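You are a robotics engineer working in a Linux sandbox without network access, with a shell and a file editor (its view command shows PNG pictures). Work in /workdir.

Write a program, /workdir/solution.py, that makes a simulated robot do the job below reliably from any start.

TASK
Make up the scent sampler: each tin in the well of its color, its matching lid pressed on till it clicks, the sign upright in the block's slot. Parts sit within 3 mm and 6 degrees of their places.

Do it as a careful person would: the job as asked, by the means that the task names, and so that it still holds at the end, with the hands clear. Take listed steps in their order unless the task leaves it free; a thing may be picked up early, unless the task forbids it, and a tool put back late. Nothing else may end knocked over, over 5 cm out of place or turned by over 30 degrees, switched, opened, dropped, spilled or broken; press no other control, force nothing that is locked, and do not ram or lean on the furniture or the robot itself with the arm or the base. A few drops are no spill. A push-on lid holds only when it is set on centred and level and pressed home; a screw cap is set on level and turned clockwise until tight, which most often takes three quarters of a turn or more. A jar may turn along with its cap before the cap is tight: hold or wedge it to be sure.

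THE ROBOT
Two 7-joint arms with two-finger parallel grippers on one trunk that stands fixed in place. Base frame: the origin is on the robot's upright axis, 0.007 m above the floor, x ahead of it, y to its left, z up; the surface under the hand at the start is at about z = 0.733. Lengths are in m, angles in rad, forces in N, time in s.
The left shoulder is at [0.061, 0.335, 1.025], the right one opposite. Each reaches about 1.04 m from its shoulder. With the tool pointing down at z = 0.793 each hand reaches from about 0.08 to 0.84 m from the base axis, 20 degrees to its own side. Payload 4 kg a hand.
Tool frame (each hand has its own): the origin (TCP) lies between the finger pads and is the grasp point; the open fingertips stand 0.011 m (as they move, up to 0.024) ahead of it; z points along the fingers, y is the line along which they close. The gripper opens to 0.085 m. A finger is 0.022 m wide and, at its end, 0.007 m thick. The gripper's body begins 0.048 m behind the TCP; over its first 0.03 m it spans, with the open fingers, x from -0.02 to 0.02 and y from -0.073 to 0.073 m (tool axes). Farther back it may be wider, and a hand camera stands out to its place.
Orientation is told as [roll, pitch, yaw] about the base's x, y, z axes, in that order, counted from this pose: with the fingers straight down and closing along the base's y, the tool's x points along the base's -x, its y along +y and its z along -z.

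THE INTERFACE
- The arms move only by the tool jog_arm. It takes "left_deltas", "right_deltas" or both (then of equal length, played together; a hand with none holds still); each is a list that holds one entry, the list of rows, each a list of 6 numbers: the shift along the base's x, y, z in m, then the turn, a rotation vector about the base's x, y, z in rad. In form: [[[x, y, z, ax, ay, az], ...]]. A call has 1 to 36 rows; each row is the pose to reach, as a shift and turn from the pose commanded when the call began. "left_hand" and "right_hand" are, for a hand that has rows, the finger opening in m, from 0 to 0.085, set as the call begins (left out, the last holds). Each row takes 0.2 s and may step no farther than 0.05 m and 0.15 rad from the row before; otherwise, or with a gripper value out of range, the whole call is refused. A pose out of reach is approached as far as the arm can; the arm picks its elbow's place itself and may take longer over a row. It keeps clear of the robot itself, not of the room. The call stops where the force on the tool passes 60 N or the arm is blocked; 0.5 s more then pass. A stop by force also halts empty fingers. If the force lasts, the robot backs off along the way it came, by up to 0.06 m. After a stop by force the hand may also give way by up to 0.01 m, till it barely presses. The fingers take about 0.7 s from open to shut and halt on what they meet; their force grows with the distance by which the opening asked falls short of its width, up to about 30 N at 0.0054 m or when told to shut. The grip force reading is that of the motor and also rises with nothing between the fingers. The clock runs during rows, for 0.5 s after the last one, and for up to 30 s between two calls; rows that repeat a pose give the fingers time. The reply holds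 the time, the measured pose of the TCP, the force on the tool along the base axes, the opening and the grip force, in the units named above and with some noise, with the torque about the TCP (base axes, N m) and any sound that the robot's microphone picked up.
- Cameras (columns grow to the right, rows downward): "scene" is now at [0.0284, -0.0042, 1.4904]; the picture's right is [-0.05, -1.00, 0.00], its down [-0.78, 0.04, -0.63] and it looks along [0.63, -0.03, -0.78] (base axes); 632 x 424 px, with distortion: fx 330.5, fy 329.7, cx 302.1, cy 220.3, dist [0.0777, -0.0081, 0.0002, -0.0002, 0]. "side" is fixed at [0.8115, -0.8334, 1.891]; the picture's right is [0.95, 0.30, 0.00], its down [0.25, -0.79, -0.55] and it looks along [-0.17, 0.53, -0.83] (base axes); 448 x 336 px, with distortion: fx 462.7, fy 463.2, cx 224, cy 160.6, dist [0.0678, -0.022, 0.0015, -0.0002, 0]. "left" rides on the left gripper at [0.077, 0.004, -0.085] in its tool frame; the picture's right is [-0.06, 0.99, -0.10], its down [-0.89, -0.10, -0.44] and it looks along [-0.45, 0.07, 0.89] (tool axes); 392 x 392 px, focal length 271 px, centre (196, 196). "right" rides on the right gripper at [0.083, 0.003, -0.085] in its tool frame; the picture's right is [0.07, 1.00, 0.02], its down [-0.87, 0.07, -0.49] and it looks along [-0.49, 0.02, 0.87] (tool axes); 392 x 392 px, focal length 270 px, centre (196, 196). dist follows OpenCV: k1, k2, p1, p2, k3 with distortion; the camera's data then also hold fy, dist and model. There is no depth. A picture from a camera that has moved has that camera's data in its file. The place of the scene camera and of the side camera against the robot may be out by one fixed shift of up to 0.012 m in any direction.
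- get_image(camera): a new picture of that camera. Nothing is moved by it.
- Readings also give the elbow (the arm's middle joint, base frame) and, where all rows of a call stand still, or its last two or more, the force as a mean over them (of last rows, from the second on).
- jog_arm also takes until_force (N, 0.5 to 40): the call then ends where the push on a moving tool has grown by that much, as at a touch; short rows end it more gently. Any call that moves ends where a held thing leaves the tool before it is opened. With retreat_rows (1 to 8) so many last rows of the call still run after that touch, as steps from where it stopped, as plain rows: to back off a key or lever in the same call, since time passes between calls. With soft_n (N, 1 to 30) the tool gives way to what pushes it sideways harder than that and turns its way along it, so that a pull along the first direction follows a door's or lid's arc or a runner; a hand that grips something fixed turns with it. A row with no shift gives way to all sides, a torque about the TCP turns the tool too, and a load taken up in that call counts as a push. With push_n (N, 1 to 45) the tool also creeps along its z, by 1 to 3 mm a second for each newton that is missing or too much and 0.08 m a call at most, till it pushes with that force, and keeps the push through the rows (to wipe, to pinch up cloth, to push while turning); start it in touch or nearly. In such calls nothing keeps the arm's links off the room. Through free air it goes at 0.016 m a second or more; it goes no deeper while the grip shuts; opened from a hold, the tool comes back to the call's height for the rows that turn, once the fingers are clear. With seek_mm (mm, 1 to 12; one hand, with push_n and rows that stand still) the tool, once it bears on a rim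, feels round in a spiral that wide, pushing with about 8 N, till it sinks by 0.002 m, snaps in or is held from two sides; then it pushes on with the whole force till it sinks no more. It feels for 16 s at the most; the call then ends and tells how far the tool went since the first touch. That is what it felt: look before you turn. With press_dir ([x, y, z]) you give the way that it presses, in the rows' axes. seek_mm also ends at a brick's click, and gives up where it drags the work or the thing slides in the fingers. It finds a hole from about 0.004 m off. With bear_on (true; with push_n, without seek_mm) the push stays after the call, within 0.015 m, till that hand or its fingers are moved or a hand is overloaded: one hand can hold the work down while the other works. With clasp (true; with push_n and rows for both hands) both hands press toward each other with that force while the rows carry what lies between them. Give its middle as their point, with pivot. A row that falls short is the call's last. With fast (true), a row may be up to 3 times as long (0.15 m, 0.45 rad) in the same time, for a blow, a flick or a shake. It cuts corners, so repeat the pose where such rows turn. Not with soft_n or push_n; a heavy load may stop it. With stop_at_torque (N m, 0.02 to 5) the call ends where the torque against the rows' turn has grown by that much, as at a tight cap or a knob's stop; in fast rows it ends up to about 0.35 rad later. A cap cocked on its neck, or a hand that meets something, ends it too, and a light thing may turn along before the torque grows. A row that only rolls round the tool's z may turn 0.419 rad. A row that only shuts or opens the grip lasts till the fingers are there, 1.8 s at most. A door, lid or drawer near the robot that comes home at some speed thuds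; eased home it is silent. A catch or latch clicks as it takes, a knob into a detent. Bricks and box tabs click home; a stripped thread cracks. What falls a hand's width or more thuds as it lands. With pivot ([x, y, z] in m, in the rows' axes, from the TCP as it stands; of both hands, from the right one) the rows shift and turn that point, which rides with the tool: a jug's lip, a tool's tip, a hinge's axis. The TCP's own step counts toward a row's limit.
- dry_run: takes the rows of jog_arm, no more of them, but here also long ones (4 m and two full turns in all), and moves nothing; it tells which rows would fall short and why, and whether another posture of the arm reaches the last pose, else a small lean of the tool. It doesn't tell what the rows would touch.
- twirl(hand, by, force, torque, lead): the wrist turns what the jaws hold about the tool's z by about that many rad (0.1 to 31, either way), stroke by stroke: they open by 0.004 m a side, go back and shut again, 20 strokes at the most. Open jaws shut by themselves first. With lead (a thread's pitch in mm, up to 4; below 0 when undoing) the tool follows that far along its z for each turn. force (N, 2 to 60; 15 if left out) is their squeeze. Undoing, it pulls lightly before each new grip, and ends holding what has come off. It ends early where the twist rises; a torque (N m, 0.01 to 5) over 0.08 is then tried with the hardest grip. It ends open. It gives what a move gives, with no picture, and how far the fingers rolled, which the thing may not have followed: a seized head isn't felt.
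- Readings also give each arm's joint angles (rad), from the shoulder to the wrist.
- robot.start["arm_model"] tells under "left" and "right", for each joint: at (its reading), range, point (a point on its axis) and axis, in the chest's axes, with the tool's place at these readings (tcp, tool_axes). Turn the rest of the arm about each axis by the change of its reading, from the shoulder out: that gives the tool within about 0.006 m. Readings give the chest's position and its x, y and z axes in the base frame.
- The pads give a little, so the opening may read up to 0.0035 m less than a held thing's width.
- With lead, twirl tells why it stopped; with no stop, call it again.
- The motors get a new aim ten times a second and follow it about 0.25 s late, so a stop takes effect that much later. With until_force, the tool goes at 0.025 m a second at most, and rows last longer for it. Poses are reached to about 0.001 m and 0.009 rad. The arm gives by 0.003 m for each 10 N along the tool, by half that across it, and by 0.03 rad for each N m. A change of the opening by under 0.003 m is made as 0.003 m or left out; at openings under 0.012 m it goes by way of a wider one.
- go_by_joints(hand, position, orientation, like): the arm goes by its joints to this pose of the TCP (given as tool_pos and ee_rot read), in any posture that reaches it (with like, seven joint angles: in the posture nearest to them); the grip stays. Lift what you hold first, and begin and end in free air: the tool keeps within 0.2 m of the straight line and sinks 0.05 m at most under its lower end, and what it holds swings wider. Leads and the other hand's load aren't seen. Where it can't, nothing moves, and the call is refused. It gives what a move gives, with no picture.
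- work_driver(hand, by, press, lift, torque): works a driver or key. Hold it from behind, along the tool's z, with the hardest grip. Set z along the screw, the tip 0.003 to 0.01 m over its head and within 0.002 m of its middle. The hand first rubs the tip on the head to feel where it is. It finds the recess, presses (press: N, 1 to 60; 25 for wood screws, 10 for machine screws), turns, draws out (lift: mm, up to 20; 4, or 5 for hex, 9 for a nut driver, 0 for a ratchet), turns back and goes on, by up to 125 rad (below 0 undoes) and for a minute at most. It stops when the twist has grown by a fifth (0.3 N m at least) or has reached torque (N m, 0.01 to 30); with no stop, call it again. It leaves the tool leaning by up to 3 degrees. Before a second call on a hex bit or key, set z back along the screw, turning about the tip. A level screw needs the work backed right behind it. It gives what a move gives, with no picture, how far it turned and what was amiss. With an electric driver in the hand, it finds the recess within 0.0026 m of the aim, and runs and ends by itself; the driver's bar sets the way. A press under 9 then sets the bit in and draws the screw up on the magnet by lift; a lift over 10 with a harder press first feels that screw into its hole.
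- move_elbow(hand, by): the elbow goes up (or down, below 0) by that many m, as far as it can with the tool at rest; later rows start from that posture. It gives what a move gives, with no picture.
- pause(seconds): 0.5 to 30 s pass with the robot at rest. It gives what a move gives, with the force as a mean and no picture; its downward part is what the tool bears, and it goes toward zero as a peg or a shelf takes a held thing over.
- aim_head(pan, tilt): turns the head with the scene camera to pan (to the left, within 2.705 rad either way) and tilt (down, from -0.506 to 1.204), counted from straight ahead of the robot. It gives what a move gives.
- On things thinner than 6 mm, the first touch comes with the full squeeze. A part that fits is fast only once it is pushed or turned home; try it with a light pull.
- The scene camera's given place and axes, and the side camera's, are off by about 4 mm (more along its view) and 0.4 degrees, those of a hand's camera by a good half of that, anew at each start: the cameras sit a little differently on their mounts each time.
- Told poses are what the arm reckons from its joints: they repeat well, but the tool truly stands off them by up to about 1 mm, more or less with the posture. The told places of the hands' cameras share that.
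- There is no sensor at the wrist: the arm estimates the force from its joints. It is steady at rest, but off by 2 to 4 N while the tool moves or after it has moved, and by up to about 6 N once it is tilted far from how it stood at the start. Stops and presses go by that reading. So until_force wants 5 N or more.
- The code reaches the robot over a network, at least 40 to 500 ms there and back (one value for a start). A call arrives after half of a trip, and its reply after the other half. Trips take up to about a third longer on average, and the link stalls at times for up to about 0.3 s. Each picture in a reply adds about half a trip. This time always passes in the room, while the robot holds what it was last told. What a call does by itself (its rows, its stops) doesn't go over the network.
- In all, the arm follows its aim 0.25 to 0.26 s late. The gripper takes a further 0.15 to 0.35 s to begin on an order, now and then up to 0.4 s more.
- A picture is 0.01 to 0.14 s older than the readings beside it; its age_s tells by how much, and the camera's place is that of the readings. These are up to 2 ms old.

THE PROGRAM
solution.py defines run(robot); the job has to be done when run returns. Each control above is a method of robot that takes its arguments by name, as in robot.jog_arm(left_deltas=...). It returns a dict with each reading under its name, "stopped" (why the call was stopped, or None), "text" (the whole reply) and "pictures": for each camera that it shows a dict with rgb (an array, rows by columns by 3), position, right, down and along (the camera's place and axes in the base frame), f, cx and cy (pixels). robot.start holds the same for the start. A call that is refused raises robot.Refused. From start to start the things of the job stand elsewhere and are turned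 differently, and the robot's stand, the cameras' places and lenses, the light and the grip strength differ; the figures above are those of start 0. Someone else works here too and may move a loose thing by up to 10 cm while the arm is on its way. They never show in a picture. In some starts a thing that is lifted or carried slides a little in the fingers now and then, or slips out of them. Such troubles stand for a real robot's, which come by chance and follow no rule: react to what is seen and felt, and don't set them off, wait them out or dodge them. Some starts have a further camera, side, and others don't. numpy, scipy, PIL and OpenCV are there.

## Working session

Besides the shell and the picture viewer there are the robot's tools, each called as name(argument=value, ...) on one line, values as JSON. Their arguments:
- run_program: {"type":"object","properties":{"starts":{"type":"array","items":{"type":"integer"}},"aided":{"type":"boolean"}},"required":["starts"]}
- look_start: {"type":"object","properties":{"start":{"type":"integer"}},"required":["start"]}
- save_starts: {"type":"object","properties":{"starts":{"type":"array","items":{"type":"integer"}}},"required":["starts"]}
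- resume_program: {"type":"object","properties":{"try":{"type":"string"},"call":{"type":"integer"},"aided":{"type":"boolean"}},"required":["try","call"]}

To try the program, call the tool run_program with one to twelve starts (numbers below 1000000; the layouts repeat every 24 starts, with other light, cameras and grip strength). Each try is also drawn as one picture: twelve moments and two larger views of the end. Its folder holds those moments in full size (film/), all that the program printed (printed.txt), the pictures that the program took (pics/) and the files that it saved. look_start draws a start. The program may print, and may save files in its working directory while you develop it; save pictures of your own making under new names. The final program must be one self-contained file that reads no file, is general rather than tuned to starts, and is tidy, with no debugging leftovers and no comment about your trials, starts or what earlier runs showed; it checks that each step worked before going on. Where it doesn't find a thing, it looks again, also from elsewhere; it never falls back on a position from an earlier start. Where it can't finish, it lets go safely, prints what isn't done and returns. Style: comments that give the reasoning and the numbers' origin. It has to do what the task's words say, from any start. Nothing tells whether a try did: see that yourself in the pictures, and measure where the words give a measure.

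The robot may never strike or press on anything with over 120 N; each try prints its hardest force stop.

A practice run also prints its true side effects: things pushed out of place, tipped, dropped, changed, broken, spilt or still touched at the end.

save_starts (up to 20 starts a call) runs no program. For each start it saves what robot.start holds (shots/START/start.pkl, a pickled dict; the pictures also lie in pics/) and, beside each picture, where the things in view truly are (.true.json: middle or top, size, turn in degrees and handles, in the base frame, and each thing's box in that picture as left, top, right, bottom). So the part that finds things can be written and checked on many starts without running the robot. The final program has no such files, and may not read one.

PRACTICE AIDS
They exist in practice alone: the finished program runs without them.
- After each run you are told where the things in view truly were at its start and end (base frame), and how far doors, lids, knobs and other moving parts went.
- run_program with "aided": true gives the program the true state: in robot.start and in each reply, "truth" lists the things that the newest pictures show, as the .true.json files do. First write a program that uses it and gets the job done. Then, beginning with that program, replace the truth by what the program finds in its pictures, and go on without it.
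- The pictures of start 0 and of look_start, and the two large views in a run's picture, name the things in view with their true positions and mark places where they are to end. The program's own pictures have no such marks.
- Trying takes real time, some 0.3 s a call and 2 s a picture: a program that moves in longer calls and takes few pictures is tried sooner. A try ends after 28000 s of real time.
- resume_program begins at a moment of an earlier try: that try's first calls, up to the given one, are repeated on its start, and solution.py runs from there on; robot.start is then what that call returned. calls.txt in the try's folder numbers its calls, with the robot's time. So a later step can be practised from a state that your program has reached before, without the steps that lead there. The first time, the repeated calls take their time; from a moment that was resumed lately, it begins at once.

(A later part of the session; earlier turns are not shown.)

```bash
cd /workdir && cat src/a_geom.py src/b_see.py
```

```text
"""Make up the scent sampler: tins into their wells, lids pressed on, the sign into the slot.

The head camera gives a rough plan of the table.  Every grasp and every placing is then measured
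from close by with the hand's camera, by fitting the outlines of a small model to the picture, and
is checked by the grip's width, by the depth at which the part comes to rest, by the lid's click
and by another look.  Lengths are in m, angles in rad, forces in N.
"""
import copy
from collections import Counter, namedtuple
from dataclasses import dataclass, field
from itertools import product

import cv2
import numpy as np
from scipy import ndimage
from scipy.spatial import cKDTree
from scipy.spatial.transform import Rotation

COLOURS = ("purple", "green", "yellow", "pink", "blue")

# The kit's proportions, measured from pictures.  All its parts share one scale, which is found anew.
BLOCK = np.array([0.344, 0.112, 0.026])
WELL_PITCH, WELL_Y, SLOT_Y = 0.066, -0.002, 0.043
LABEL_Y, LABEL = -0.0432, (0.0564, 0.0184)
RADIUS = {"tin": 0.0245, "lid": 0.0268}
HEIGHT = {"tin": 0.036, "lid": 0.0122, "sign": 0.085}
SINK = {"tin": 0.012, "lid": 0.0103, "sign": 0.012}  # how far each goes into or over its seat
TIN_WALL, TIN_BAND = 0.0012, 0.009  # the rim's thickness; the height of the bare band below it
TIN_RIM = 0.02365  # the radius at which the rim gleams
BEAD, BEAD_RISE = (0.0206, 0.0221), 0.0007  # the ring embossed on a lid: its radii and its height
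SIGN = np.array([0.12, 0.003, HEIGHT["sign"]])
REST, REST_FLOOR = np.array([0.144, 0.05, 0.02]), 0.006  # the stand in which the sign waits
LEAFLET = np.array([0.42, 0.151, 0.265])  # width, how far its top leans back, height
PRINT = LEAFLET * [(-0.5, 0.07, 0.07), (0.5, 0.07, 0.07), (0.5, 1, 1), (-0.5, 1, 1)]  # its pictures

TABLE = 0.74  # a first guess at its height, good to a centimetre; a fingertip then feels for it
UP = np.array([0.0, 0.0, 1.0])


class Thing(namedtuple("Thing", "kind colour", defaults=[""])):
    def __str__(self):
        return f"the {self.colour} {self.kind}".replace("  ", " ")


THE_BLOCK, THE_SIGN, THE_REST, THE_LEAFLET = map(Thing, ("block", "sign", "rest", "leaflet"))


class Trouble(Exception):
    """A step did not work; the caller looks again and has another go."""


# ---------------------------------------------------------------------------------- geometry

def turn(roll=0.0, pitch=0.0, yaw=0.0):
    return Rotation.from_euler("xyz", [roll, pitch, yaw]).as_matrix()


def wrap(angle):
    return (angle + np.pi) % (2 * np.pi) - np.pi


def unit(v):
    return v / np.maximum(np.linalg.norm(v, axis=-1, keepdims=True), 1e-12)


@dataclass
class Pose:
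    """A frame.  A part's has its origin in the middle of its underside and z up.  A hand's has
    its origin at the TCP, z toward the wrist, y along the jaws' travel and the camera at -x."""
    p: np.ndarray
    R: np.ndarray = field(default_factory=lambda: np.eye(3))

    def __call__(self, points):
        return np.asarray(points) @ self.R.T + self.p

    def __matmul__(self, other):
        return Pose(self(other.p), self.R @ other.R)

    def inverse(self):
        return Pose(-self.p @ self.R, self.R.T)

    def shifted(self, by):
        return Pose(self.p + by, self.R)

    def backed(self, by):
        return self.shifted(by * self.R[:, 2])

    def close_to(self, other):
        return np.allclose(self.p, other.p, atol=0.002) and np.allclose(self.R, other.R, atol=0.01)

    @property
    def angles(self):
        R = self.R
        return np.arctan2([R[2, 1], -R[2, 0], R[1, 0]], [R[2, 2], np.hypot(*R[2, 1:]), R[0, 0]])

    @property
    def yaw(self):
        return np.arctan2(-self.R[0, 1], self.R[1, 1])

    @property
    def tilt(self):
        return np.arccos(np.clip(self.R[2, 2], -1, 1))


def ring(radius, z, n):
    a = np.arange(n) * 2 * np.pi / n
    return np.c_[radius * np.cos(a), radius * np.sin(a), np.full(n, z)]


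def box_points(size, step=0.007):
    """Points over the top and sides of a box that stands on its frame's origin."""
    axes = [np.linspace(-s / 2, s / 2, int(np.ceil(s / step)) + 1) for s in size]
    grid = np.stack(np.meshgrid(*axes), -1).reshape(-1, 3)
    outside = (np.abs(grid[:, :2]) > size[:2] / 2 - 1e-6).any(1) | (grid[:, 2] > size[2] / 2 - 1e-6)
    return grid[outside] + UP * size[2] / 2


def part_points(kind, scale):
    """Points over a thing's surface, in its own frame, for judging clearances."""
    if kind in RADIUS:
        r, h = RADIUS[kind], HEIGHT[kind]
        return scale * np.vstack([ring(r, 0, 24), ring(r, h / 2, 24), ring(r, h, 24),
                                  ring(r / 2, h, 10)])
    if kind == "leaflet":
        x, t = np.meshgrid(np.linspace(-0.5, 0.5, 44), np.linspace(0, 1, 28))
        return scale * LEAFLET * np.c_[x.ravel(), t.ravel(), t.ravel()]
    return box_points(scale * {"block": BLOCK, "sign": SIGN, "rest": REST}[kind])


def tip_reach(opening):
    """How far the fingertips stand beyond the TCP: the linkage swings them out as it shuts."""
    return np.interp(opening, [0, 0.015, 0.03, 0.045, 0.055, 0.07, 0.0853],
                     [0.0238, 0.024, 0.0234, 0.0216, 0.0198, 0.0162, 0.0106])


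def hand_boxes(opening):
    """The hand as boxes (middle, half size) in its frame, a little generous above the pads."""
    tip, w = -tip_reach(opening), opening / 2
    spans = [(-0.038, 0.038, -0.075, 0.075, tip + 0.075, 0.13),  # knuckles and palm
             (-0.020, 0.020, -w - 0.04, w + 0.04, tip + 0.055, tip + 0.075),  # finger links
             (-0.048, 0.048, -0.048, 0.048, 0.12, 0.33),  # wrist
             (-0.085, 0.0, -0.05, 0.05, 0.125, 0.18),  # the wrist's sensor housing
             (-0.112, -0.03, -0.024, 0.024, 0.068, 0.125)]  # camera and bracket
    for side in (-1, 1):
        for half_x, thick, low, high in ((0.011, 0.008, 0, 0.014), (0.011, 0.014, 0.014, 0.036),
                                         (0.018, 0.03, 0.036, 0.055)):
            y = sorted((side * w, side * (w + thick)))
            spans.append((-half_x, half_x, y[0], y[1], tip + low, tip + high))
    spans = np.array(spans).reshape(-1, 3, 2)
    return spans.mean(2), np.ptp(spans, axis=2) / 2


def clearance(pose, boxes, points):
    """The least distance between boxes that ride on a pose and a cloud of points."""
    if not len(points):
        return 1.0
    local = pose.inverse()(points)
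    gap = np.maximum(np.abs(local[:, None] - boxes[0]) - boxes[1], 0)
    return np.sqrt((gap ** 2).sum(2).min())



def lowest(pose, boxes):
    return (pose(boxes[0])[:, 2] - boxes[1] @ np.abs(pose.R[2])).min()

# ------------------------------------------------------------------------------------ seeing

# Hue, its half range (degrees) and least saturation, once the table top is balanced to white.
TINTS = {"purple": (266, 24, 0.2), "green": (128, 45, 0.17), "yellow": (53, 16, 0.33),
         "pink": (337, 24, 0.17), "blue": (212, 24, 0.25), "wood": (19, 21, 0.17)}


def ramp(value, middle, width):
    return np.clip(0.5 + (value - middle) / width, 0, 1)


def table_white(rgb):
    """The table's colour: the brighter half of the pixels that are nearly grey."""
    pixels = rgb[::2, ::2].reshape(-1, 3).astype(np.float32)
    saturation = 1 - pixels.min(1) / np.maximum(pixels.max(1), 1)
    pale = pixels[(saturation <= max(0.33, np.percentile(saturation, 25)))]
    pale = pale[pale.sum(1) >= 0.5 * np.percentile(pale.sum(1), 95)]
    return np.median(pale[pale.sum(1) >= np.median(pale.sum(1))], axis=0)


def camera_pose(picture):
    axes = np.column_stack([picture["right"], picture["down"], picture["along"]])
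    return Pose(np.array(picture["position"]), Rotation.from_matrix(axes).as_matrix())


class View:
    """A picture with its camera, and for each pixel how much it looks like each material."""

    def __init__(self, picture, camera, white):
        self.picture, self.camera = picture, camera
        self.rgb = picture["rgb"].astype(np.float32) / white
        hue, sat, value = cv2.split(cv2.cvtColor(cv2.GaussianBlur(self.rgb, (0, 0), 0.7),
                                                 cv2.COLOR_RGB2HSV))
        self.saturation, self.maps = sat, {}
        for name, (middle, half, least) in TINTS.items():
            off = np.abs((hue - middle + 180) % 360 - 180)
            self.maps[name] = ramp(-off, -half, 8) * ramp(sat, least, 0.14)
        for name in COLOURS:  # the hue of what is nearly black is only noise
            self.maps[name] *= ramp(value * sat, 0.05, 0.04)
        self.maps["wood"] *= ramp(-value, -0.68, 0.15)
        self.maps["paint"] = np.max([self.maps[name] for name in COLOURS], axis=0)
        self.maps["dull"] = ramp(-value, -0.75, 0.15) * (1 - self.maps["paint"])  # wood, sheen and all
        self.maps["pale"] = ramp(-sat, -0.24, 0.12) * ramp(value, 0.36, 0.14)
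        self.maps["dark"] = ramp(-value, -0.45, 0.3)
        self.hidden = np.zeros(value.shape, np.uint8)

    def project(self, points):
        """Pixel indices (column, row) of points in the base frame."""
        local, lens = self.camera.inverse()(points), self.picture
        xy = local[..., :2] / np.maximum(local[..., 2:], 0.01)
        if lens.get("dist") is not None:
            k1, k2, p1, p2, k3 = lens["dist"]
            x, y, r = xy[..., 0], xy[..., 1], np.minimum((xy ** 2).sum(-1), 4)
            gain = 1 + r * (k1 + r * (k2 + r * k3))
            xy = np.stack([x * gain + 2 * p1 * x * y + p2 * (r + 2 * x * x),
                           y * gain + 2 * p2 * x * y + p1 * (r + 2 * y * y)], -1)
        return xy * (lens["f"], lens.get("fy", lens["f"])) + (lens["cx"] - 0.5, lens["cy"] - 0.5)

    def point_at(self, pixel, height):
        """The point at a given height that shows at a pixel."""
        lens = self.picture
        matrix = np.array([[lens["f"], 0, lens["cx"] - 0.5],
                           [0, lens.get("fy", lens["f"]), lens["cy"] - 0.5], [0, 0, 1]])
        xy = cv2.undistortPoints(np.array([[pixel]], float), matrix, np.array(lens.get("dist", [0.0] * 5)))
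        ray = self.camera.R @ np.r_[xy.ravel(), 1]
        return self.camera.p + ray * (height - self.camera.p[2]) / min(ray[2], -0.01)

    def in_front(self, corners):
        """The corners of that part of a convex body which lies in front of the lens."""
        depth = self.camera.inverse()(corners)[:, 2] - 0.03
        cuts = [a + (b - a) * da / (da - db)
                for a, da in zip(corners[depth > 0], depth[depth > 0])
                for b, db in zip(corners[depth <= 0], depth[depth <= 0])]
        return np.vstack([corners[depth > 0], *cuts])

    def sample(self, image, pixels, beyond=0.0):
        image = self.maps[image] if isinstance(image, str) else image
        return ndimage.map_coordinates(image, [pixels[..., 1], pixels[..., 0]], order=1,
                                       cval=beyond, output=np.float32)

    def sees(self, pixels):
        return self.sample(self.hidden, pixels, beyond=1) == 0

    def cover(self, corners, grow=0):
        """The mask of the pixels that a convex body covers."""
        mask, corners = np.zeros_like(self.hidden), self.in_front(corners)
        if len(corners):
            hull = cv2.convexHull(np.round(self.project(corners) * 16).astype(np.int32))
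            cv2.fillConvexPoly(mask, hull, 1, shift=4)
        return cv2.dilate(mask, np.ones((2 * grow + 1,) * 2, np.uint8))

    def hide(self, corners, grow=2):
        self.hidden = self.hidden | self.cover(corners, grow)

    def copy(self):
        """The same view, in which more can be hidden without that touching this one."""
        return copy.copy(self)


def box(size, foot=(0, 0, 0)):
    """The corners of a box, given the middle of its underside."""
    return np.array([(x, y, z) for x in (-0.5, 0.5) for y in (-0.5, 0.5) for z in (0, 1)]) * size + foot


def drum(radius, low, high):
    return np.vstack([ring(radius, low, 40), ring(radius, high, 40)])


def well(index):
    """The middle of a well's floor in the block's frame."""
    return np.array([(index - 2) * WELL_PITCH, WELL_Y, BLOCK[2] - SINK["tin"]])


def label(index):
    return np.array([(index - 2) * WELL_PITCH, LABEL_Y, BLOCK[2]])


def body(kind):
    """The corners of a thing's convex hull."""
    if kind in RADIUS:
        return drum(RADIUS[kind], 0, HEIGHT[kind])
    if kind == "leaflet":
        return LEAFLET * [(-0.5, 0, 0), (0.5, 0, 0), (0.5, 1, 1), (-0.5, 1, 1)]
    return box({"block": BLOCK, "sign": SIGN, "rest": REST}[kind])


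# What a thing looks like is a list of convex shapes, from front to back, each with the material
# inside and outside its outline (None: anything but the other one).  Some outlines need no material:
# a "gleam" or a "groove" is a thin bright or dark line, and "light" is brighter than its background.
REST_SHAPES = [(body("rest"), "wood", "pale")]
LEAFLET_SHAPES = [(body("leaflet"), "pale", None)]
SIGN_TOP = [(box(SIGN * (1, 1, 0), SIGN * UP), "light", None)]
SIGN_END = [(box((0.001, SIGN[1], 0), (0.0005 - SIGN[0] / 2, 0, SIGN[2])), "light", None)]


def block_shapes(colours):
    """Only its labels: the outer edges would be confused with their shadows."""
    return [(box((*LABEL, 0), label(i)), colour, None) for i, colour in enumerate(colours)]


def part_shapes(part):
    if part.kind == "tin":  # from above its glossy wall mirrors the table: only the top is crisp
        r, h = RADIUS["tin"], HEIGHT["tin"]
        return [(ring(r - TIN_WALL, h, 40), part.colour, None), (ring(TIN_RIM, h, 40), "gleam", None),
                (ring(r, h - TIN_BAND, 40), None, part.colour)]
    return [*[(ring(r, HEIGHT["lid"] + BEAD_RISE, 40), "groove", None) for r in BEAD],
            (body("lid"), part.colour, None)]


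def pad_shapes(opening):
    """The finger pads: 22 by 37.5 by 6.3 mm, the corners at the tip rounded by 4 mm."""
    a = np.linspace(0, np.pi / 2, 5)
    x, z = np.r_[0.007 + 0.004 * np.sin(a), 0.011], np.r_[0.004 - 0.004 * np.cos(a), 0.0375]
    face = np.c_[np.r_[x, -x], np.zeros(12), np.r_[z, z] - tip_reach(opening)]
    return [(np.vstack([face + (0, side * (opening / 2 + y), 0) for y in (0, 0.0063)]), "dark", None)
            for side in (-1, 1)]


def outline(view, corners, spacing=3.0):
    """Points along a convex body's outline, with the outward normals in the picture."""
    corners = view.in_front(corners)
    if not len(corners):
        return np.zeros((0, 3)), np.zeros((0, 2))
    pixels = view.project(corners)
    order = cv2.convexHull(pixels.astype(np.float32), returnPoints=False).ravel()
    order = np.r_[order, order[0]]
    sides = np.diff(pixels[order], axis=0)
    run = np.r_[0, np.cumsum(np.linalg.norm(sides, axis=1) + 1e-6)]
    at = (np.arange(n := max(int(run[-1] / spacing), 24)) + 0.5) * run[-1] / n
    i = np.searchsorted(run, at) - 1
    share = (at - run[i]) / (run[i + 1] - run[i])
    depth = view.camera.inverse()(corners)[:, 2]  # even steps in the picture, not in space
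    a, b = ((1 - share) / depth[order[i]])[:, None], (share / depth[order[i + 1]])[:, None]
    points = (corners[order[i]] * a + corners[order[i + 1]] * b) / (a + b)
    normals = unit(sides[i, ::-1] * (1, -1))
    away = ((view.project(points) - pixels[order[:-1]].mean(0)) * normals).sum(1)
    return points, normals * np.where(away < 0, -1, 1)[:, None]


def scan(view, pixels, normals, inside, outside, reach):
    """For every half pixel along each normal: how sharp an edge the picture has there, and how well
    the materials two pixels to either side agree with the model."""
    line = pixels[:, None] + np.arange(-reach - 2, reach + 2.01, 0.5)[:, None] * normals[:, None]
    rgb = np.stack([view.sample(view.rgb[..., c], line) for c in range(3)], -1)
    within = without = view.sees(line)
    shade = np.log(rgb.mean(2) + 0.1) * (-0.5 if inside == "groove" else 0.5)
    if inside in ("gleam", "groove"):
        sharpness = np.maximum(shade[:, 4:-4] - np.maximum(shade[:, :-8], shade[:, 8:]), 0)
    elif inside == "light":
        sharpness = np.maximum((rgb[:, 3:-5] - rgb[:, 5:-3]).mean(2), 0)
    else:
        like = view.sample(inside, line) if inside else 1 - view.sample(outside, line)
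        within, without = within * like, without * (view.sample(outside, line) if outside else 1 - like)
        sharpness = np.linalg.norm(rgb[:, 5:-3] - rgb[:, 3:-5], axis=2)
    return sharpness, within[:, :-8] * without[:, 8:]


def scan_model(view, shapes, pose, scale, reach):
    """The outline points that are in sight (on the model), their normals and their scans, and how
    many points there are in all."""
    found, total, in_front = [], 0, np.zeros_like(view.hidden)
    for corners, inside, outside in shapes:
        points, normals = outline(view, pose(corners * scale))
        pixels = view.project(points)
        keep = view.sees(pixels) & (view.sample(in_front, pixels + 2 * normals) == 0)
        found.append((pose.inverse()(points[keep]) / scale, normals[keep],
                      *scan(view, pixels[keep], normals[keep], inside, outside, reach)))
        in_front |= view.cover(pose(corners * scale))
        total += len(points)
    return *map(np.vstack, zip(*found)), total


def best_edges(sharpness, match, reach):
    """Which scans cross an edge that stands out of the grain, and where, to a fraction of a pixel."""
    steps, rows = np.arange(-reach, reach + 0.01, 0.5), np.arange(len(match))
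    best = np.argmax(sharpness * match * np.exp(-0.5 * (steps / reach) ** 2), axis=1)
    near = np.clip(best[:, None] + np.arange(-2, 3), 0, len(steps) - 1)
    weight = sharpness[rows[:, None], near] ** 2 + 1e-9
    return ((match[rows, best] > 0.3) & (sharpness[rows, best] > 0.02),
            (steps[near] * weight).sum(1) / weight.sum(1))


def vote(sharpness, match, slopes, spread):
    """Of many random changes to the unknowns, the one that brings most of the outline onto edges."""
    changes = np.random.default_rng(0).normal(size=(4000, slopes.shape[1]))
    changes *= spread * np.linspace(0, 1.5, len(changes))[:, None] ** 0.5
    worth = ndimage.maximum_filter1d(match * sharpness / (sharpness + 0.04), 3)
    worth = np.pad(ndimage.gaussian_filter1d(worth, 2), ((0, 0), (1, 1)))
    at = np.clip(np.rint(2 * changes @ slopes.T).astype(int) + worth.shape[1] // 2, 0, worth.shape[1] - 1)
    return changes[np.argmax(worth[np.arange(len(worth)), at].mean(1) - 0.004 * (changes ** 2).sum(1))]


def nudge(change):
    return Pose(change[:3], turn(*change[3:6]))


def fit(view, shapes, pose, scale, doubt, reaches=(16, 6, 3, 2)):
    """Move a model till its outlines lie on a picture's edges.  `doubt` is how far it may be out
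    along and about its x, y and z, then in scale.  Each round scans `reach` pixels to either side:
    wide ones by vote, which stray edges can't mislead, narrow ones by least squares.
    Gives the pose, the scale and the share of the outline in sight that ends up on an edge."""
    axes = np.diag(np.array(doubt, float))[np.flatnonzero(doubt)]
    x, share = np.zeros(len(axes)), 0.0

    def changed(x):
        return pose @ nudge(x @ axes), scale * (1 + (x @ axes)[6])

    def places(x):
        at, size = changed(x)
        return (view.project(at(points * size)) * normals).sum(1)

    for reach in reaches:
        points, normals, sharpness, match, total = scan_model(view, shapes, *changed(x), reach)
        if len(points) <= min(total / 8, 50):
            return pose, scale, 0.0
        slopes = np.column_stack([(places(x + 0.01 * e) - places(x)) / 0.01 for e in np.eye(len(x))])
        if reach > 3:
            x = x + vote(sharpness, match, slopes, reach / reaches[0])
            continue
        found, offsets = best_edges(sharpness, match, reach)
        step = np.zeros(len(x))
        for _ in range(4):
            # Far edges count little.  Neighbouring points share their errors, so that each is
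            # worth about as much as a measurement to one pixel.
            weighted = slopes.T * found / (1 + ((slopes @ step - offsets) / (0.3 * reach)) ** 2)
            step = np.linalg.solve(weighted @ slopes + np.eye(len(x)), weighted @ offsets - x)
        x, share = x + step, np.mean(found & (np.abs(slopes @ step - offsets) < 1.2))
    return *changed(x), share
```

```bash
cd /workdir && cat src/b_find.py src/c_hand.py
```

```text
# ----------------------------------------------------------------------------------- finding

def lattice(xs, ys, zs):
    return np.stack(np.meshgrid(xs, ys, zs), -1).reshape(-1, 3)


def around(point, reach, step):
    offsets = np.arange(-reach, reach + 1e-6, step)
    return point + lattice(offsets, offsets, 0)


def probes_of(kind, wells):
    """Groups of points on and beside a big thing, each with a material that must (True) or must
    not (False) show there.  They keep some 5 mm off the edges, so that a coarse search will do."""
    if kind == "block":
        xs, top = np.arange(-2, 3) * WELL_PITCH, BLOCK[2]
        return [(lattice(np.linspace(-0.16, 0.16, 8), (0.036, 0.049), top), "wood", True),
                (lattice(xs, WELL_Y, top - 0.005), "paint", True),
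                *[(lattice((x - 0.015, x + 0.015), LABEL_Y, top), colour, True)
                  for x, colour in zip(xs, wells)],
                (lattice(np.arange(-2.5, 3) * WELL_PITCH, (-0.024, 0.02), top), "dull", True),
                (lattice(xs, (-0.085, 0.07), top), "pale", True),
                (lattice((-0.19, 0.19), (-0.03, 0, 0.03), top), "pale", True)]
    if kind == "leaflet":  # its upper edges stand out against the room, and it has printed pictures
        xs, up = np.linspace(-0.47, 0.47, 8), np.array([0.75, 0.85, 0.95])
        groups = [(lattice(xs, 1.04, 0), "pale", False), (lattice(xs, 0.96, 0), "pale", True),
                  (lattice((-0.53, 0.53), up, 0), "pale", False),
                  (lattice((-0.48, 0.48), up, 0), "pale", True),
                  (lattice(xs, (0.05, 0.5), 0), "pale", True),
                  (lattice((-0.36, -0.27, -0.05, 0.05, 0.27, 0.36), (0.2, 0.63), 0), "pale", False)]
        return [(LEAFLET * points[:, [0, 1, 1]], *looks) for points, *looks in groups]
    xs, top = np.linspace(-0.064, 0.064, 7), REST[2]  # the rest, seen from its -y side or from above
    return [(lattice(xs, -0.016, top), "wood", True), (lattice(xs, -0.022, top - 0.006), "wood", True),
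            (lattice((-0.066, 0.066), (-0.01, 0.01), top), "wood", True),
            (lattice((-0.084, 0.084), (-0.016, 0, 0.016), top / 2), "wood", False),
            (lattice(xs, -0.034, 0), "wood", False), (lattice(xs, 0.036, top), "pale", True),
            (lattice(0.8 * xs, 0, (0.045, 0.075)), "pale", True)]


def likeness(view, probes, places, yaw, scale):
    """From 0 to 1, how well the picture agrees with a thing standing at each of these places."""
    total, alive = np.zeros(len(places)), np.arange(len(places))
    for n, (points, material, wanted) in enumerate(probes, 1):
        pixels = view.project(places[alive, None] + scale * points @ turn(yaw=yaw).T)
        agrees = np.abs(view.sample(material, pixels) - (not wanted))
        total[alive] += np.where(view.sees(pixels), agrees, 0.5).mean(1)
        alive = alive[total[alive] > 0.5 * n]
    return total / len(probes)


def search(view, probes, places, scales):
    """The likeliest pose of a big thing, first coarsely and then finely, with its scale and score."""
    def ranked(places, yaws):
        scores = [(likeness(view, probes, places, yaw, s), yaw, s) for yaw in yaws for s in scales]
        return sorted(((Pose(places[score.argmax()], turn(yaw=yaw)), s, score.max())
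                       for score, yaw, s in scores), key=lambda found: -found[2])

    return max((ranked(around(pose.p, 0.015, 0.003), pose.yaw + np.radians(np.arange(-6, 7, 2)))[0]
                for pose, _, _ in ranked(places, np.radians(np.arange(0, 360, 8)))[:4]),
               key=lambda found: found[2])


def blobs(view, colour, gap):
    """Masks of the patches of one colour, each filled out to its convex hull.  Patches less than
    `gap` pixels apart, like a tin's mouth and wall, count as one; thin fringes don't count."""
    mask = ((view.maps[colour] > 0.4) & (view.hidden == 0)).astype(np.uint8)
    mask = cv2.morphologyEx(mask, cv2.MORPH_OPEN, cv2.getStructuringElement(cv2.MORPH_CROSS, (3, 3)))
    kernel = np.ones((gap, gap), np.uint8)
    labels = cv2.connectedComponents(cv2.dilate(mask, kernel))[1] * mask
    hulls = [cv2.convexHull(np.argwhere(labels == i)[:, ::-1])
             for i in np.unique(labels[cv2.erode(mask, kernel) > 0])]
    return [cv2.fillConvexPoly(np.zeros_like(mask), hull, 1) > 0 for hull in hulls]


def overlap(view, blob, corners):
    """How much of a blob and a body's picture is common to both."""
    cover, seen = view.cover(corners) > 0, view.hidden == 0
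    return (blob & cover & seen).sum() / ((blob | cover) & seen).sum()


def middle_height(kind, R):
    """How high the middle of a tin or lid is when it rests, turned by R, on a level floor."""
    return HEIGHT[kind] / 2 * abs(R[2, 2]) + RADIUS[kind] * np.hypot(R[0, 2], R[1, 2])


def pose_at(view, blob, kind, R, floor, scale):
    """Where a tin or lid that rests at height `floor` would show as this blob."""
    middle = view.point_at(np.argwhere(blob).mean(0)[::-1], floor + scale * middle_height(kind, R))
    return Pose(middle, R).backed(-scale * HEIGHT[kind] / 2)


def spot_parts(view, colour, kinds, table, scale):
    """Rough poses of a colour's loose parts in the head camera's picture.  They are the blobs that
    have the right size and table all round; of two, the lid is the one without a pale band."""
    found = []
    for blob in blobs(view, colour, 5):
        poses = {kind: pose_at(view, blob, kind, np.eye(3), table, scale) for kind in RADIUS}
        fits = {kind: overlap(view, blob, poses[kind](scale * body(kind))) for kind in RADIUS}
        rim = view.project(poses["lid"](ring(0.06, 0, 24)))
        on_table = np.where(view.sample(view.hidden, rim) > 0, 1, view.sample("pale", rim)).mean()
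        saturation = view.saturation[ndimage.binary_erosion(blob, iterations=2)]
        evenness = np.percentile(saturation, 10) / np.percentile(saturation, 80)
        if np.linalg.norm(poses["lid"].p[:2]) < 1.15 and max(fits.values()) * on_table > 0.42:
            found.append((max(fits.values()) * on_table, fits["lid"] * evenness, poses))
    found = sorted(sorted(found, key=lambda f: -f[0])[:len(kinds)], key=lambda f: f[1])
    if len(found) == 1 and found[0][1] > 0.63:  # tins come to about 0.4, lids to about 0.8
        kinds = kinds[-1:]
    return {Thing(kind, colour): f[2][kind] for kind, f in zip(kinds, found)}


def fit_standing(view, part, pose, scale, doubt):
    """Fit a tin or lid that is the right way up: the matched share, nil where the top has another
    colour, and the pose."""
    pose, _, share = fit(view, part_shapes(part), pose, scale, doubt)
    top = view.project(pose(scale * ring(0.012, HEIGHT[part.kind], 12)))
    return share * (view.sample(part.colour, top).mean() > 0.4), pose


def fit_sign(view, pose, scale, along, across):
    """Seen from above, the sign is a bright strip on dark wood: its sides place it across, then its
    -x end places it along, if that is in sight.  None where there is no such strip."""
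    pose, _, share = fit(view, SIGN_TOP, pose, scale, (0, across, 0, 0, 0, 0.01, 0), (30, 6, 3, 2))
    moved, _, end = fit(view, SIGN_END, pose, scale, (along, 0, 0, 0, 0, 0, 0))
    dbg("SIGN", share, end)
    return None if share < 0.55 else moved if end > 0.3 else pose


def fit_lying(view, tin, pose, scale):
    """Fit a tin on its side.  Its open end is where the bare rim makes an edge beyond the paint."""
    r, h = RADIUS["tin"], HEIGHT["tin"]
    looks_in = unit(pose.inverse()(view.camera.p) - UP * h)[2] > 0.3
    shapes = part_shapes(tin) * int(looks_in) + [(drum(r, 0, h - TIN_BAND), tin.colour, None)]
    pose, _, share = fit(view, shapes, pose, scale, (0, 0.01, 0.01, 0.3, 0, 0, 0), (12, 6, 4, 2))
    points, _ = outline(view, pose(scale * body("tin")))
    rim = view.project(points[pose.inverse()(points)[:, 2] > 0.95 * h * scale])
    contrast = ndimage.gaussian_gradient_magnitude(view.rgb.mean(2), 1.5)
    return share * ramp(view.sample(contrast, rim).mean(), 0, 0.04), pose


def locate_part(view, part, last, table, scale):
    """The pose of a tin or lid in a hand's picture, or None.  It is sought where it was last, then
    standing anywhere on the table, then in whatever way a fall may have left it.  A true fit
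    matches some 0.7 of the outline, a false one under 0.3; the freer ones bear a handicap."""
    patches = blobs(view, part.colour, 13)

    def guesses(tips, floors):
        for blob, tip, floor in product(patches, np.radians(tips), floors):
            for yaw in np.radians(np.arange(0, 360, 30 if tip else 360)):
                pose = pose_at(view, blob, part.kind, turn(0, tip, yaw), table + floor * scale, scale)
                if overlap(view, blob, pose(scale * body(part.kind))) > 0.45:
                    yield pose

    def unmoved():
        if last and last.tilt < 0.1:
            raised = last.p[2] > table + 0.006
            pose = Pose(np.r_[last.p[:2], last.p[2] if raised else table])
            yield fit_standing(view, part, pose, scale, (0.005, 0.005, 0.002 * raised, 0, 0, 0, 0))

    def moved():
        for pose in guesses([0], [0]):
            yield fit_standing(view, part, pose, scale, (0.005, 0.005, 0, 0, 0, 0, 0))

    def fallen():
        for pose in guesses([0, 25], [0, BLOCK[2], 0.04]):
            for _ in range(2):
                share, pose = fit_standing(view, part, pose, scale, (0.004, 0.004, 0.004, 0.1, 0.1, 0, 0))
            if pose(scale * body(part.kind))[:, 2].min() > table - 0.004:
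                yield share - 0.1, pose
        for pose in guesses([90] * (part.kind == "tin"), [0]):
            share, pose = fit_lying(view, part, pose, scale)
            yield share - 0.25, pose

    best = (0.38, None)
    for fits in (unmoved, moved, fallen):
        if best[0] < 0.55:
            best = max([best, *fits()], key=lambda found: found[0])
            dbg("LOCATE", fits.__name__, best[0])
    return best[1]


# ------------------------------------------------------------------------------------- hands

class Hand:
    """One arm with its camera.  It keeps the commanded pose, since jog_arm counts from that."""

    # Nearer than this to the shoulder's upright axis, the wrist would bring the upper arm upright,
    # where the arm can fold over into a posture from which it reaches little.
    NEAREST = 0.31

    def __init__(self, robot, side):
        self.robot, self.side, self.reply = robot, side, robot.start
        model = robot.start["arm_model"][side]
        joints = np.array(model["point"])
        self.shoulder = joints[1] + robot.start["chest position"]
        self.upper, self.fore = np.linalg.norm(joints[[3, 5]] - joints[[1, 3]], axis=1)
        self.length = np.linalg.norm(model["tcp"] - joints[5])
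        self.span = self.upper + self.fore - 0.008  # with the elbow still bent by 0.3 rad
        self.roll_sign = np.sign(model["axis"][6][2])
        self.bracket = self.pose.inverse() @ camera_pose(robot.start["pictures"][side])
        self.mount = self.white = None  # the camera's true place on the hand, and its colour cast
        self.clicked = False
        self.take_aim_from_readings(trust=10)

    def read(self, name):
        return self.reply[f"{self.side}_{name}"]

    @property
    def pose(self):
        return Pose(np.array(self.read("tool_pos")), turn(*self.read("ee_rot")))

    @property
    def width(self):
        return self.read("width")

    def take_aim_from_readings(self, trust):
        """`trust` is how many later readings this one is worth."""
        self.aim, self.trust = self.pose, trust
        guess = self.bearing(self.aim) + np.pi + self.roll_sign * self.read("joint angles")[6]
        self.yaw = guess + wrap(self.aim.angles[2] - guess)

    def wrist(self, pose):
        return pose.backed(self.length).p - self.shoulder

    def bearing(self, pose):
        return np.arctan2(*self.wrist(pose)[1::-1])

    def unwrapped(self, pose):
        """The last joint has its two ends where the camera faces the shoulder, that is where the
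        yaw equals the arm's bearing.  Counting the yaw from there keeps every turn off the ends."""
        bearing = self.bearing(pose)
        return bearing + (pose.angles[2] - bearing) % (2 * np.pi)

    def slack(self, pose):
        """How much reach is to spare at a pose, with the elbow up; below zero where the arm cannot
        take it.  Of the wrist's joints, 0.1 rad counts as 2 mm."""
        wrist = self.wrist(pose)
        span, out = np.linalg.norm(wrist), unit(wrist)
        cos = np.clip((span ** 2 + self.fore ** 2 - self.upper ** 2) / (2 * span * self.fore), -1, 1)
        elbow = (unit(UP - out * out[2]) * np.sqrt(1 - cos ** 2) - out * cos) @ pose.R
        bend = np.arccos(np.clip(elbow[2], -1, 1))  # straight it is singular; it stops at 2.04 rad
        roll = min(abs(np.arctan2(elbow[1], -elbow[0])), abs(wrap(pose.angles[2] - self.bearing(pose))))
        return min(self.span - span, np.hypot(*wrist[:2]) - self.NEAREST,
                   0.02 * min(roll - 0.55, bend - 0.25, 1.85 - bend))

    def within_reach(self, pose, tuck=0.0):
        """The pose, moved toward or from the shoulder as far as it must be and `tuck` farther in."""
        wrist = self.wrist(pose)
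        out, far = np.hypot(*wrist[:2]), np.sqrt(self.span ** 2 - wrist[2] ** 2)
        return pose.shifted(unit(wrist * (1, 1, 0)) * (max(min(out, far) - tuck, self.NEAREST) - out))

    def sweep(self, start, goal, step, yaws=None):
        """Poses along a move, within a row's limits of 0.05 m and 0.15 rad.  The wrist swings round
        the shoulder, and so stays within reach; a short or upright move comes out straight."""
        ends = [np.r_[np.hypot(*self.wrist(q)[:2]), self.bearing(q), q.p[2], q.angles[:2], yaw]
                for q, yaw in zip((start, goal), yaws or map(self.unwrapped, (start, goal)))]

        def poses(rows):
            for out, bearing, z, *angles in np.linspace(*ends, rows + 1):
                wrist = Pose(self.shoulder + turn(yaw=bearing)[:, 0] * out, turn(*angles))
                yield Pose(np.r_[wrist.backed(-self.length).p[:2], z], wrist.R)

        pace = 4 * np.linalg.norm(np.diff([q.p for q in poses(4)], axis=0), axis=1).max()
        return list(poses(int(np.ceil(max(pace / step, np.abs(ends[1] - ends[0])[3:].sum() / 0.14, 1)))))[1:]

    def move(self, goal, step=0.045, opening=None, touch=None):
        """Go to a pose, by `step` a row.  With `touch` (N) it ends early at that force, and then
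        returns True."""
        start, goal_yaw = self.aim, self.unwrapped(goal)
        if np.allclose(goal.R, start.R, atol=0.05) and np.allclose(goal.p, start.p, atol=0.1):
            goal_yaw = self.yaw + wrap(goal_yaw - self.yaw)
        poses = self.sweep(start, goal, step, (self.yaw, goal_yaw))
        options = {} if touch is None else {"until_force": touch}
        if opening is not None:
            options[self.side + "_hand"] = float(np.clip(opening, 0, 0.085))
        # A call has 36 rows at most, and a rotation vector has to stay under half a turn.
        per_call = 36 if abs(goal_yaw - self.yaw) < 2 else 21
        for first in range(0, len(poses), per_call):
            part = poses[first:first + per_call]
            rows = [np.r_[q.p - self.aim.p, Rotation.from_matrix(q.R @ self.aim.R.T).as_rotvec()]
                    for q in part]
            self.reply = self.robot.jog_arm(
                **{self.side + "_deltas": [np.array(rows).tolist()]}, **options)
            self.listen(self.reply)
            self.aim, self.yaw = part[-1], goal_yaw
            stopped = self.reply["stopped"] or ""
            if touch is not None and "as much as was asked" in stopped:
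                # The robot leaves its aim on the line, as far along as the tool got.
                whole, made = start.inverse() @ goal, start.inverse()(self.pose.p)
                self.aim = start @ nudge(np.r_[whole.p, whole.angles] * (made @ whole.p) / (whole.p @ whole.p))
                return True
            miss = self.aim.inverse() @ self.pose
            astray = np.linalg.norm(miss.p) > 0.0025
            if stopped or astray and "out of reach" in self.reply["text"]:
                self.take_aim_from_readings(trust=1)
                raise Trouble(f"the {self.side} arm {stopped or 'fell short'}")
            if astray:  # held far off its aim, the robot counts on from where the tool is
                self.trust = 0
            if touch is None:
                # Readings scatter round the commanded pose by a millimetre: their mean finds it.
                self.trust = min(self.trust + 1, 10)
                self.aim = self.aim @ nudge(np.r_[miss.p, miss.angles] / self.trust)
        return False

    def grip(self, opening):
        self.move(self.aim, opening=opening)

    def push(self, by, force, step=0.0015):
        """Go down slowly till the hand bears on something with that force; False if it doesn't."""
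        return self.move(self.aim.shifted(-UP * by), step, touch=force)

    def listen(self, reply):
        self.clicked |= any(line.startswith("heard") and ("snap" in line or "click" in line)
                            for line in reply["text"].split("\n"))

    def picture(self):
        reply = self.robot.get_image(camera=self.side)
        self.listen(reply)
        return reply["pictures"][self.side]

    def look(self):
        """A new view, and the hand's pose for it: the arm may have settled since the last move."""
        picture = self.picture()
        pose = camera_pose(picture) @ self.bracket.inverse()
        return View(picture, pose @ self.mount, self.white), pose

    def hide_fingers(self, view, pose):
        for middle, half in zip(*hand_boxes(self.width)):
            if middle[1]:
                view.hide(pose(box(2 * half, middle - UP * half[2])))
        return view

    def calibration(self):
        """The camera sits off its told place, most of all along its view.  The open pads, seen against
        the bare table, are where they are known to be, and so show where it truly is.  Gives how
        clearly they showed (one pad alone makes 0.5), that place and the table's colour."""
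        picture, width, found = self.picture(), self.width, []
        white, tip = table_white(picture["rgb"]), -tip_reach(width)
        for mount in map(self.bracket.backed, np.linspace(-0.008, 0.008, 5)):
            view = View(picture, mount, white)
            for side in (-1, 1):  # the linkage behind and above each pad is dark, too
                view.hide(box((0.024, 0.03, 0.05), (0, side * (width / 2 + 0.021), tip + 0.003)))
                view.hide(box((0.03, 0.04, 0.03), (0, side * (width / 2 + 0.015), tip + 0.034)))
            pads, _, share = fit(view, pad_shapes(width), Pose(np.zeros(3)), 1, (0.003, 0.003, 0.003, 0, 0, 0, 0))
            found.append((share - 10 * np.linalg.norm(pads.p), pads.inverse() @ mount, white))
        dbg("PADS", self.side, (self.bracket.p - max(found, key=lambda f: f[0])[1].p) * 1e3, max(f[0] for f in found))
        return max(found, key=lambda f: f[0])
```

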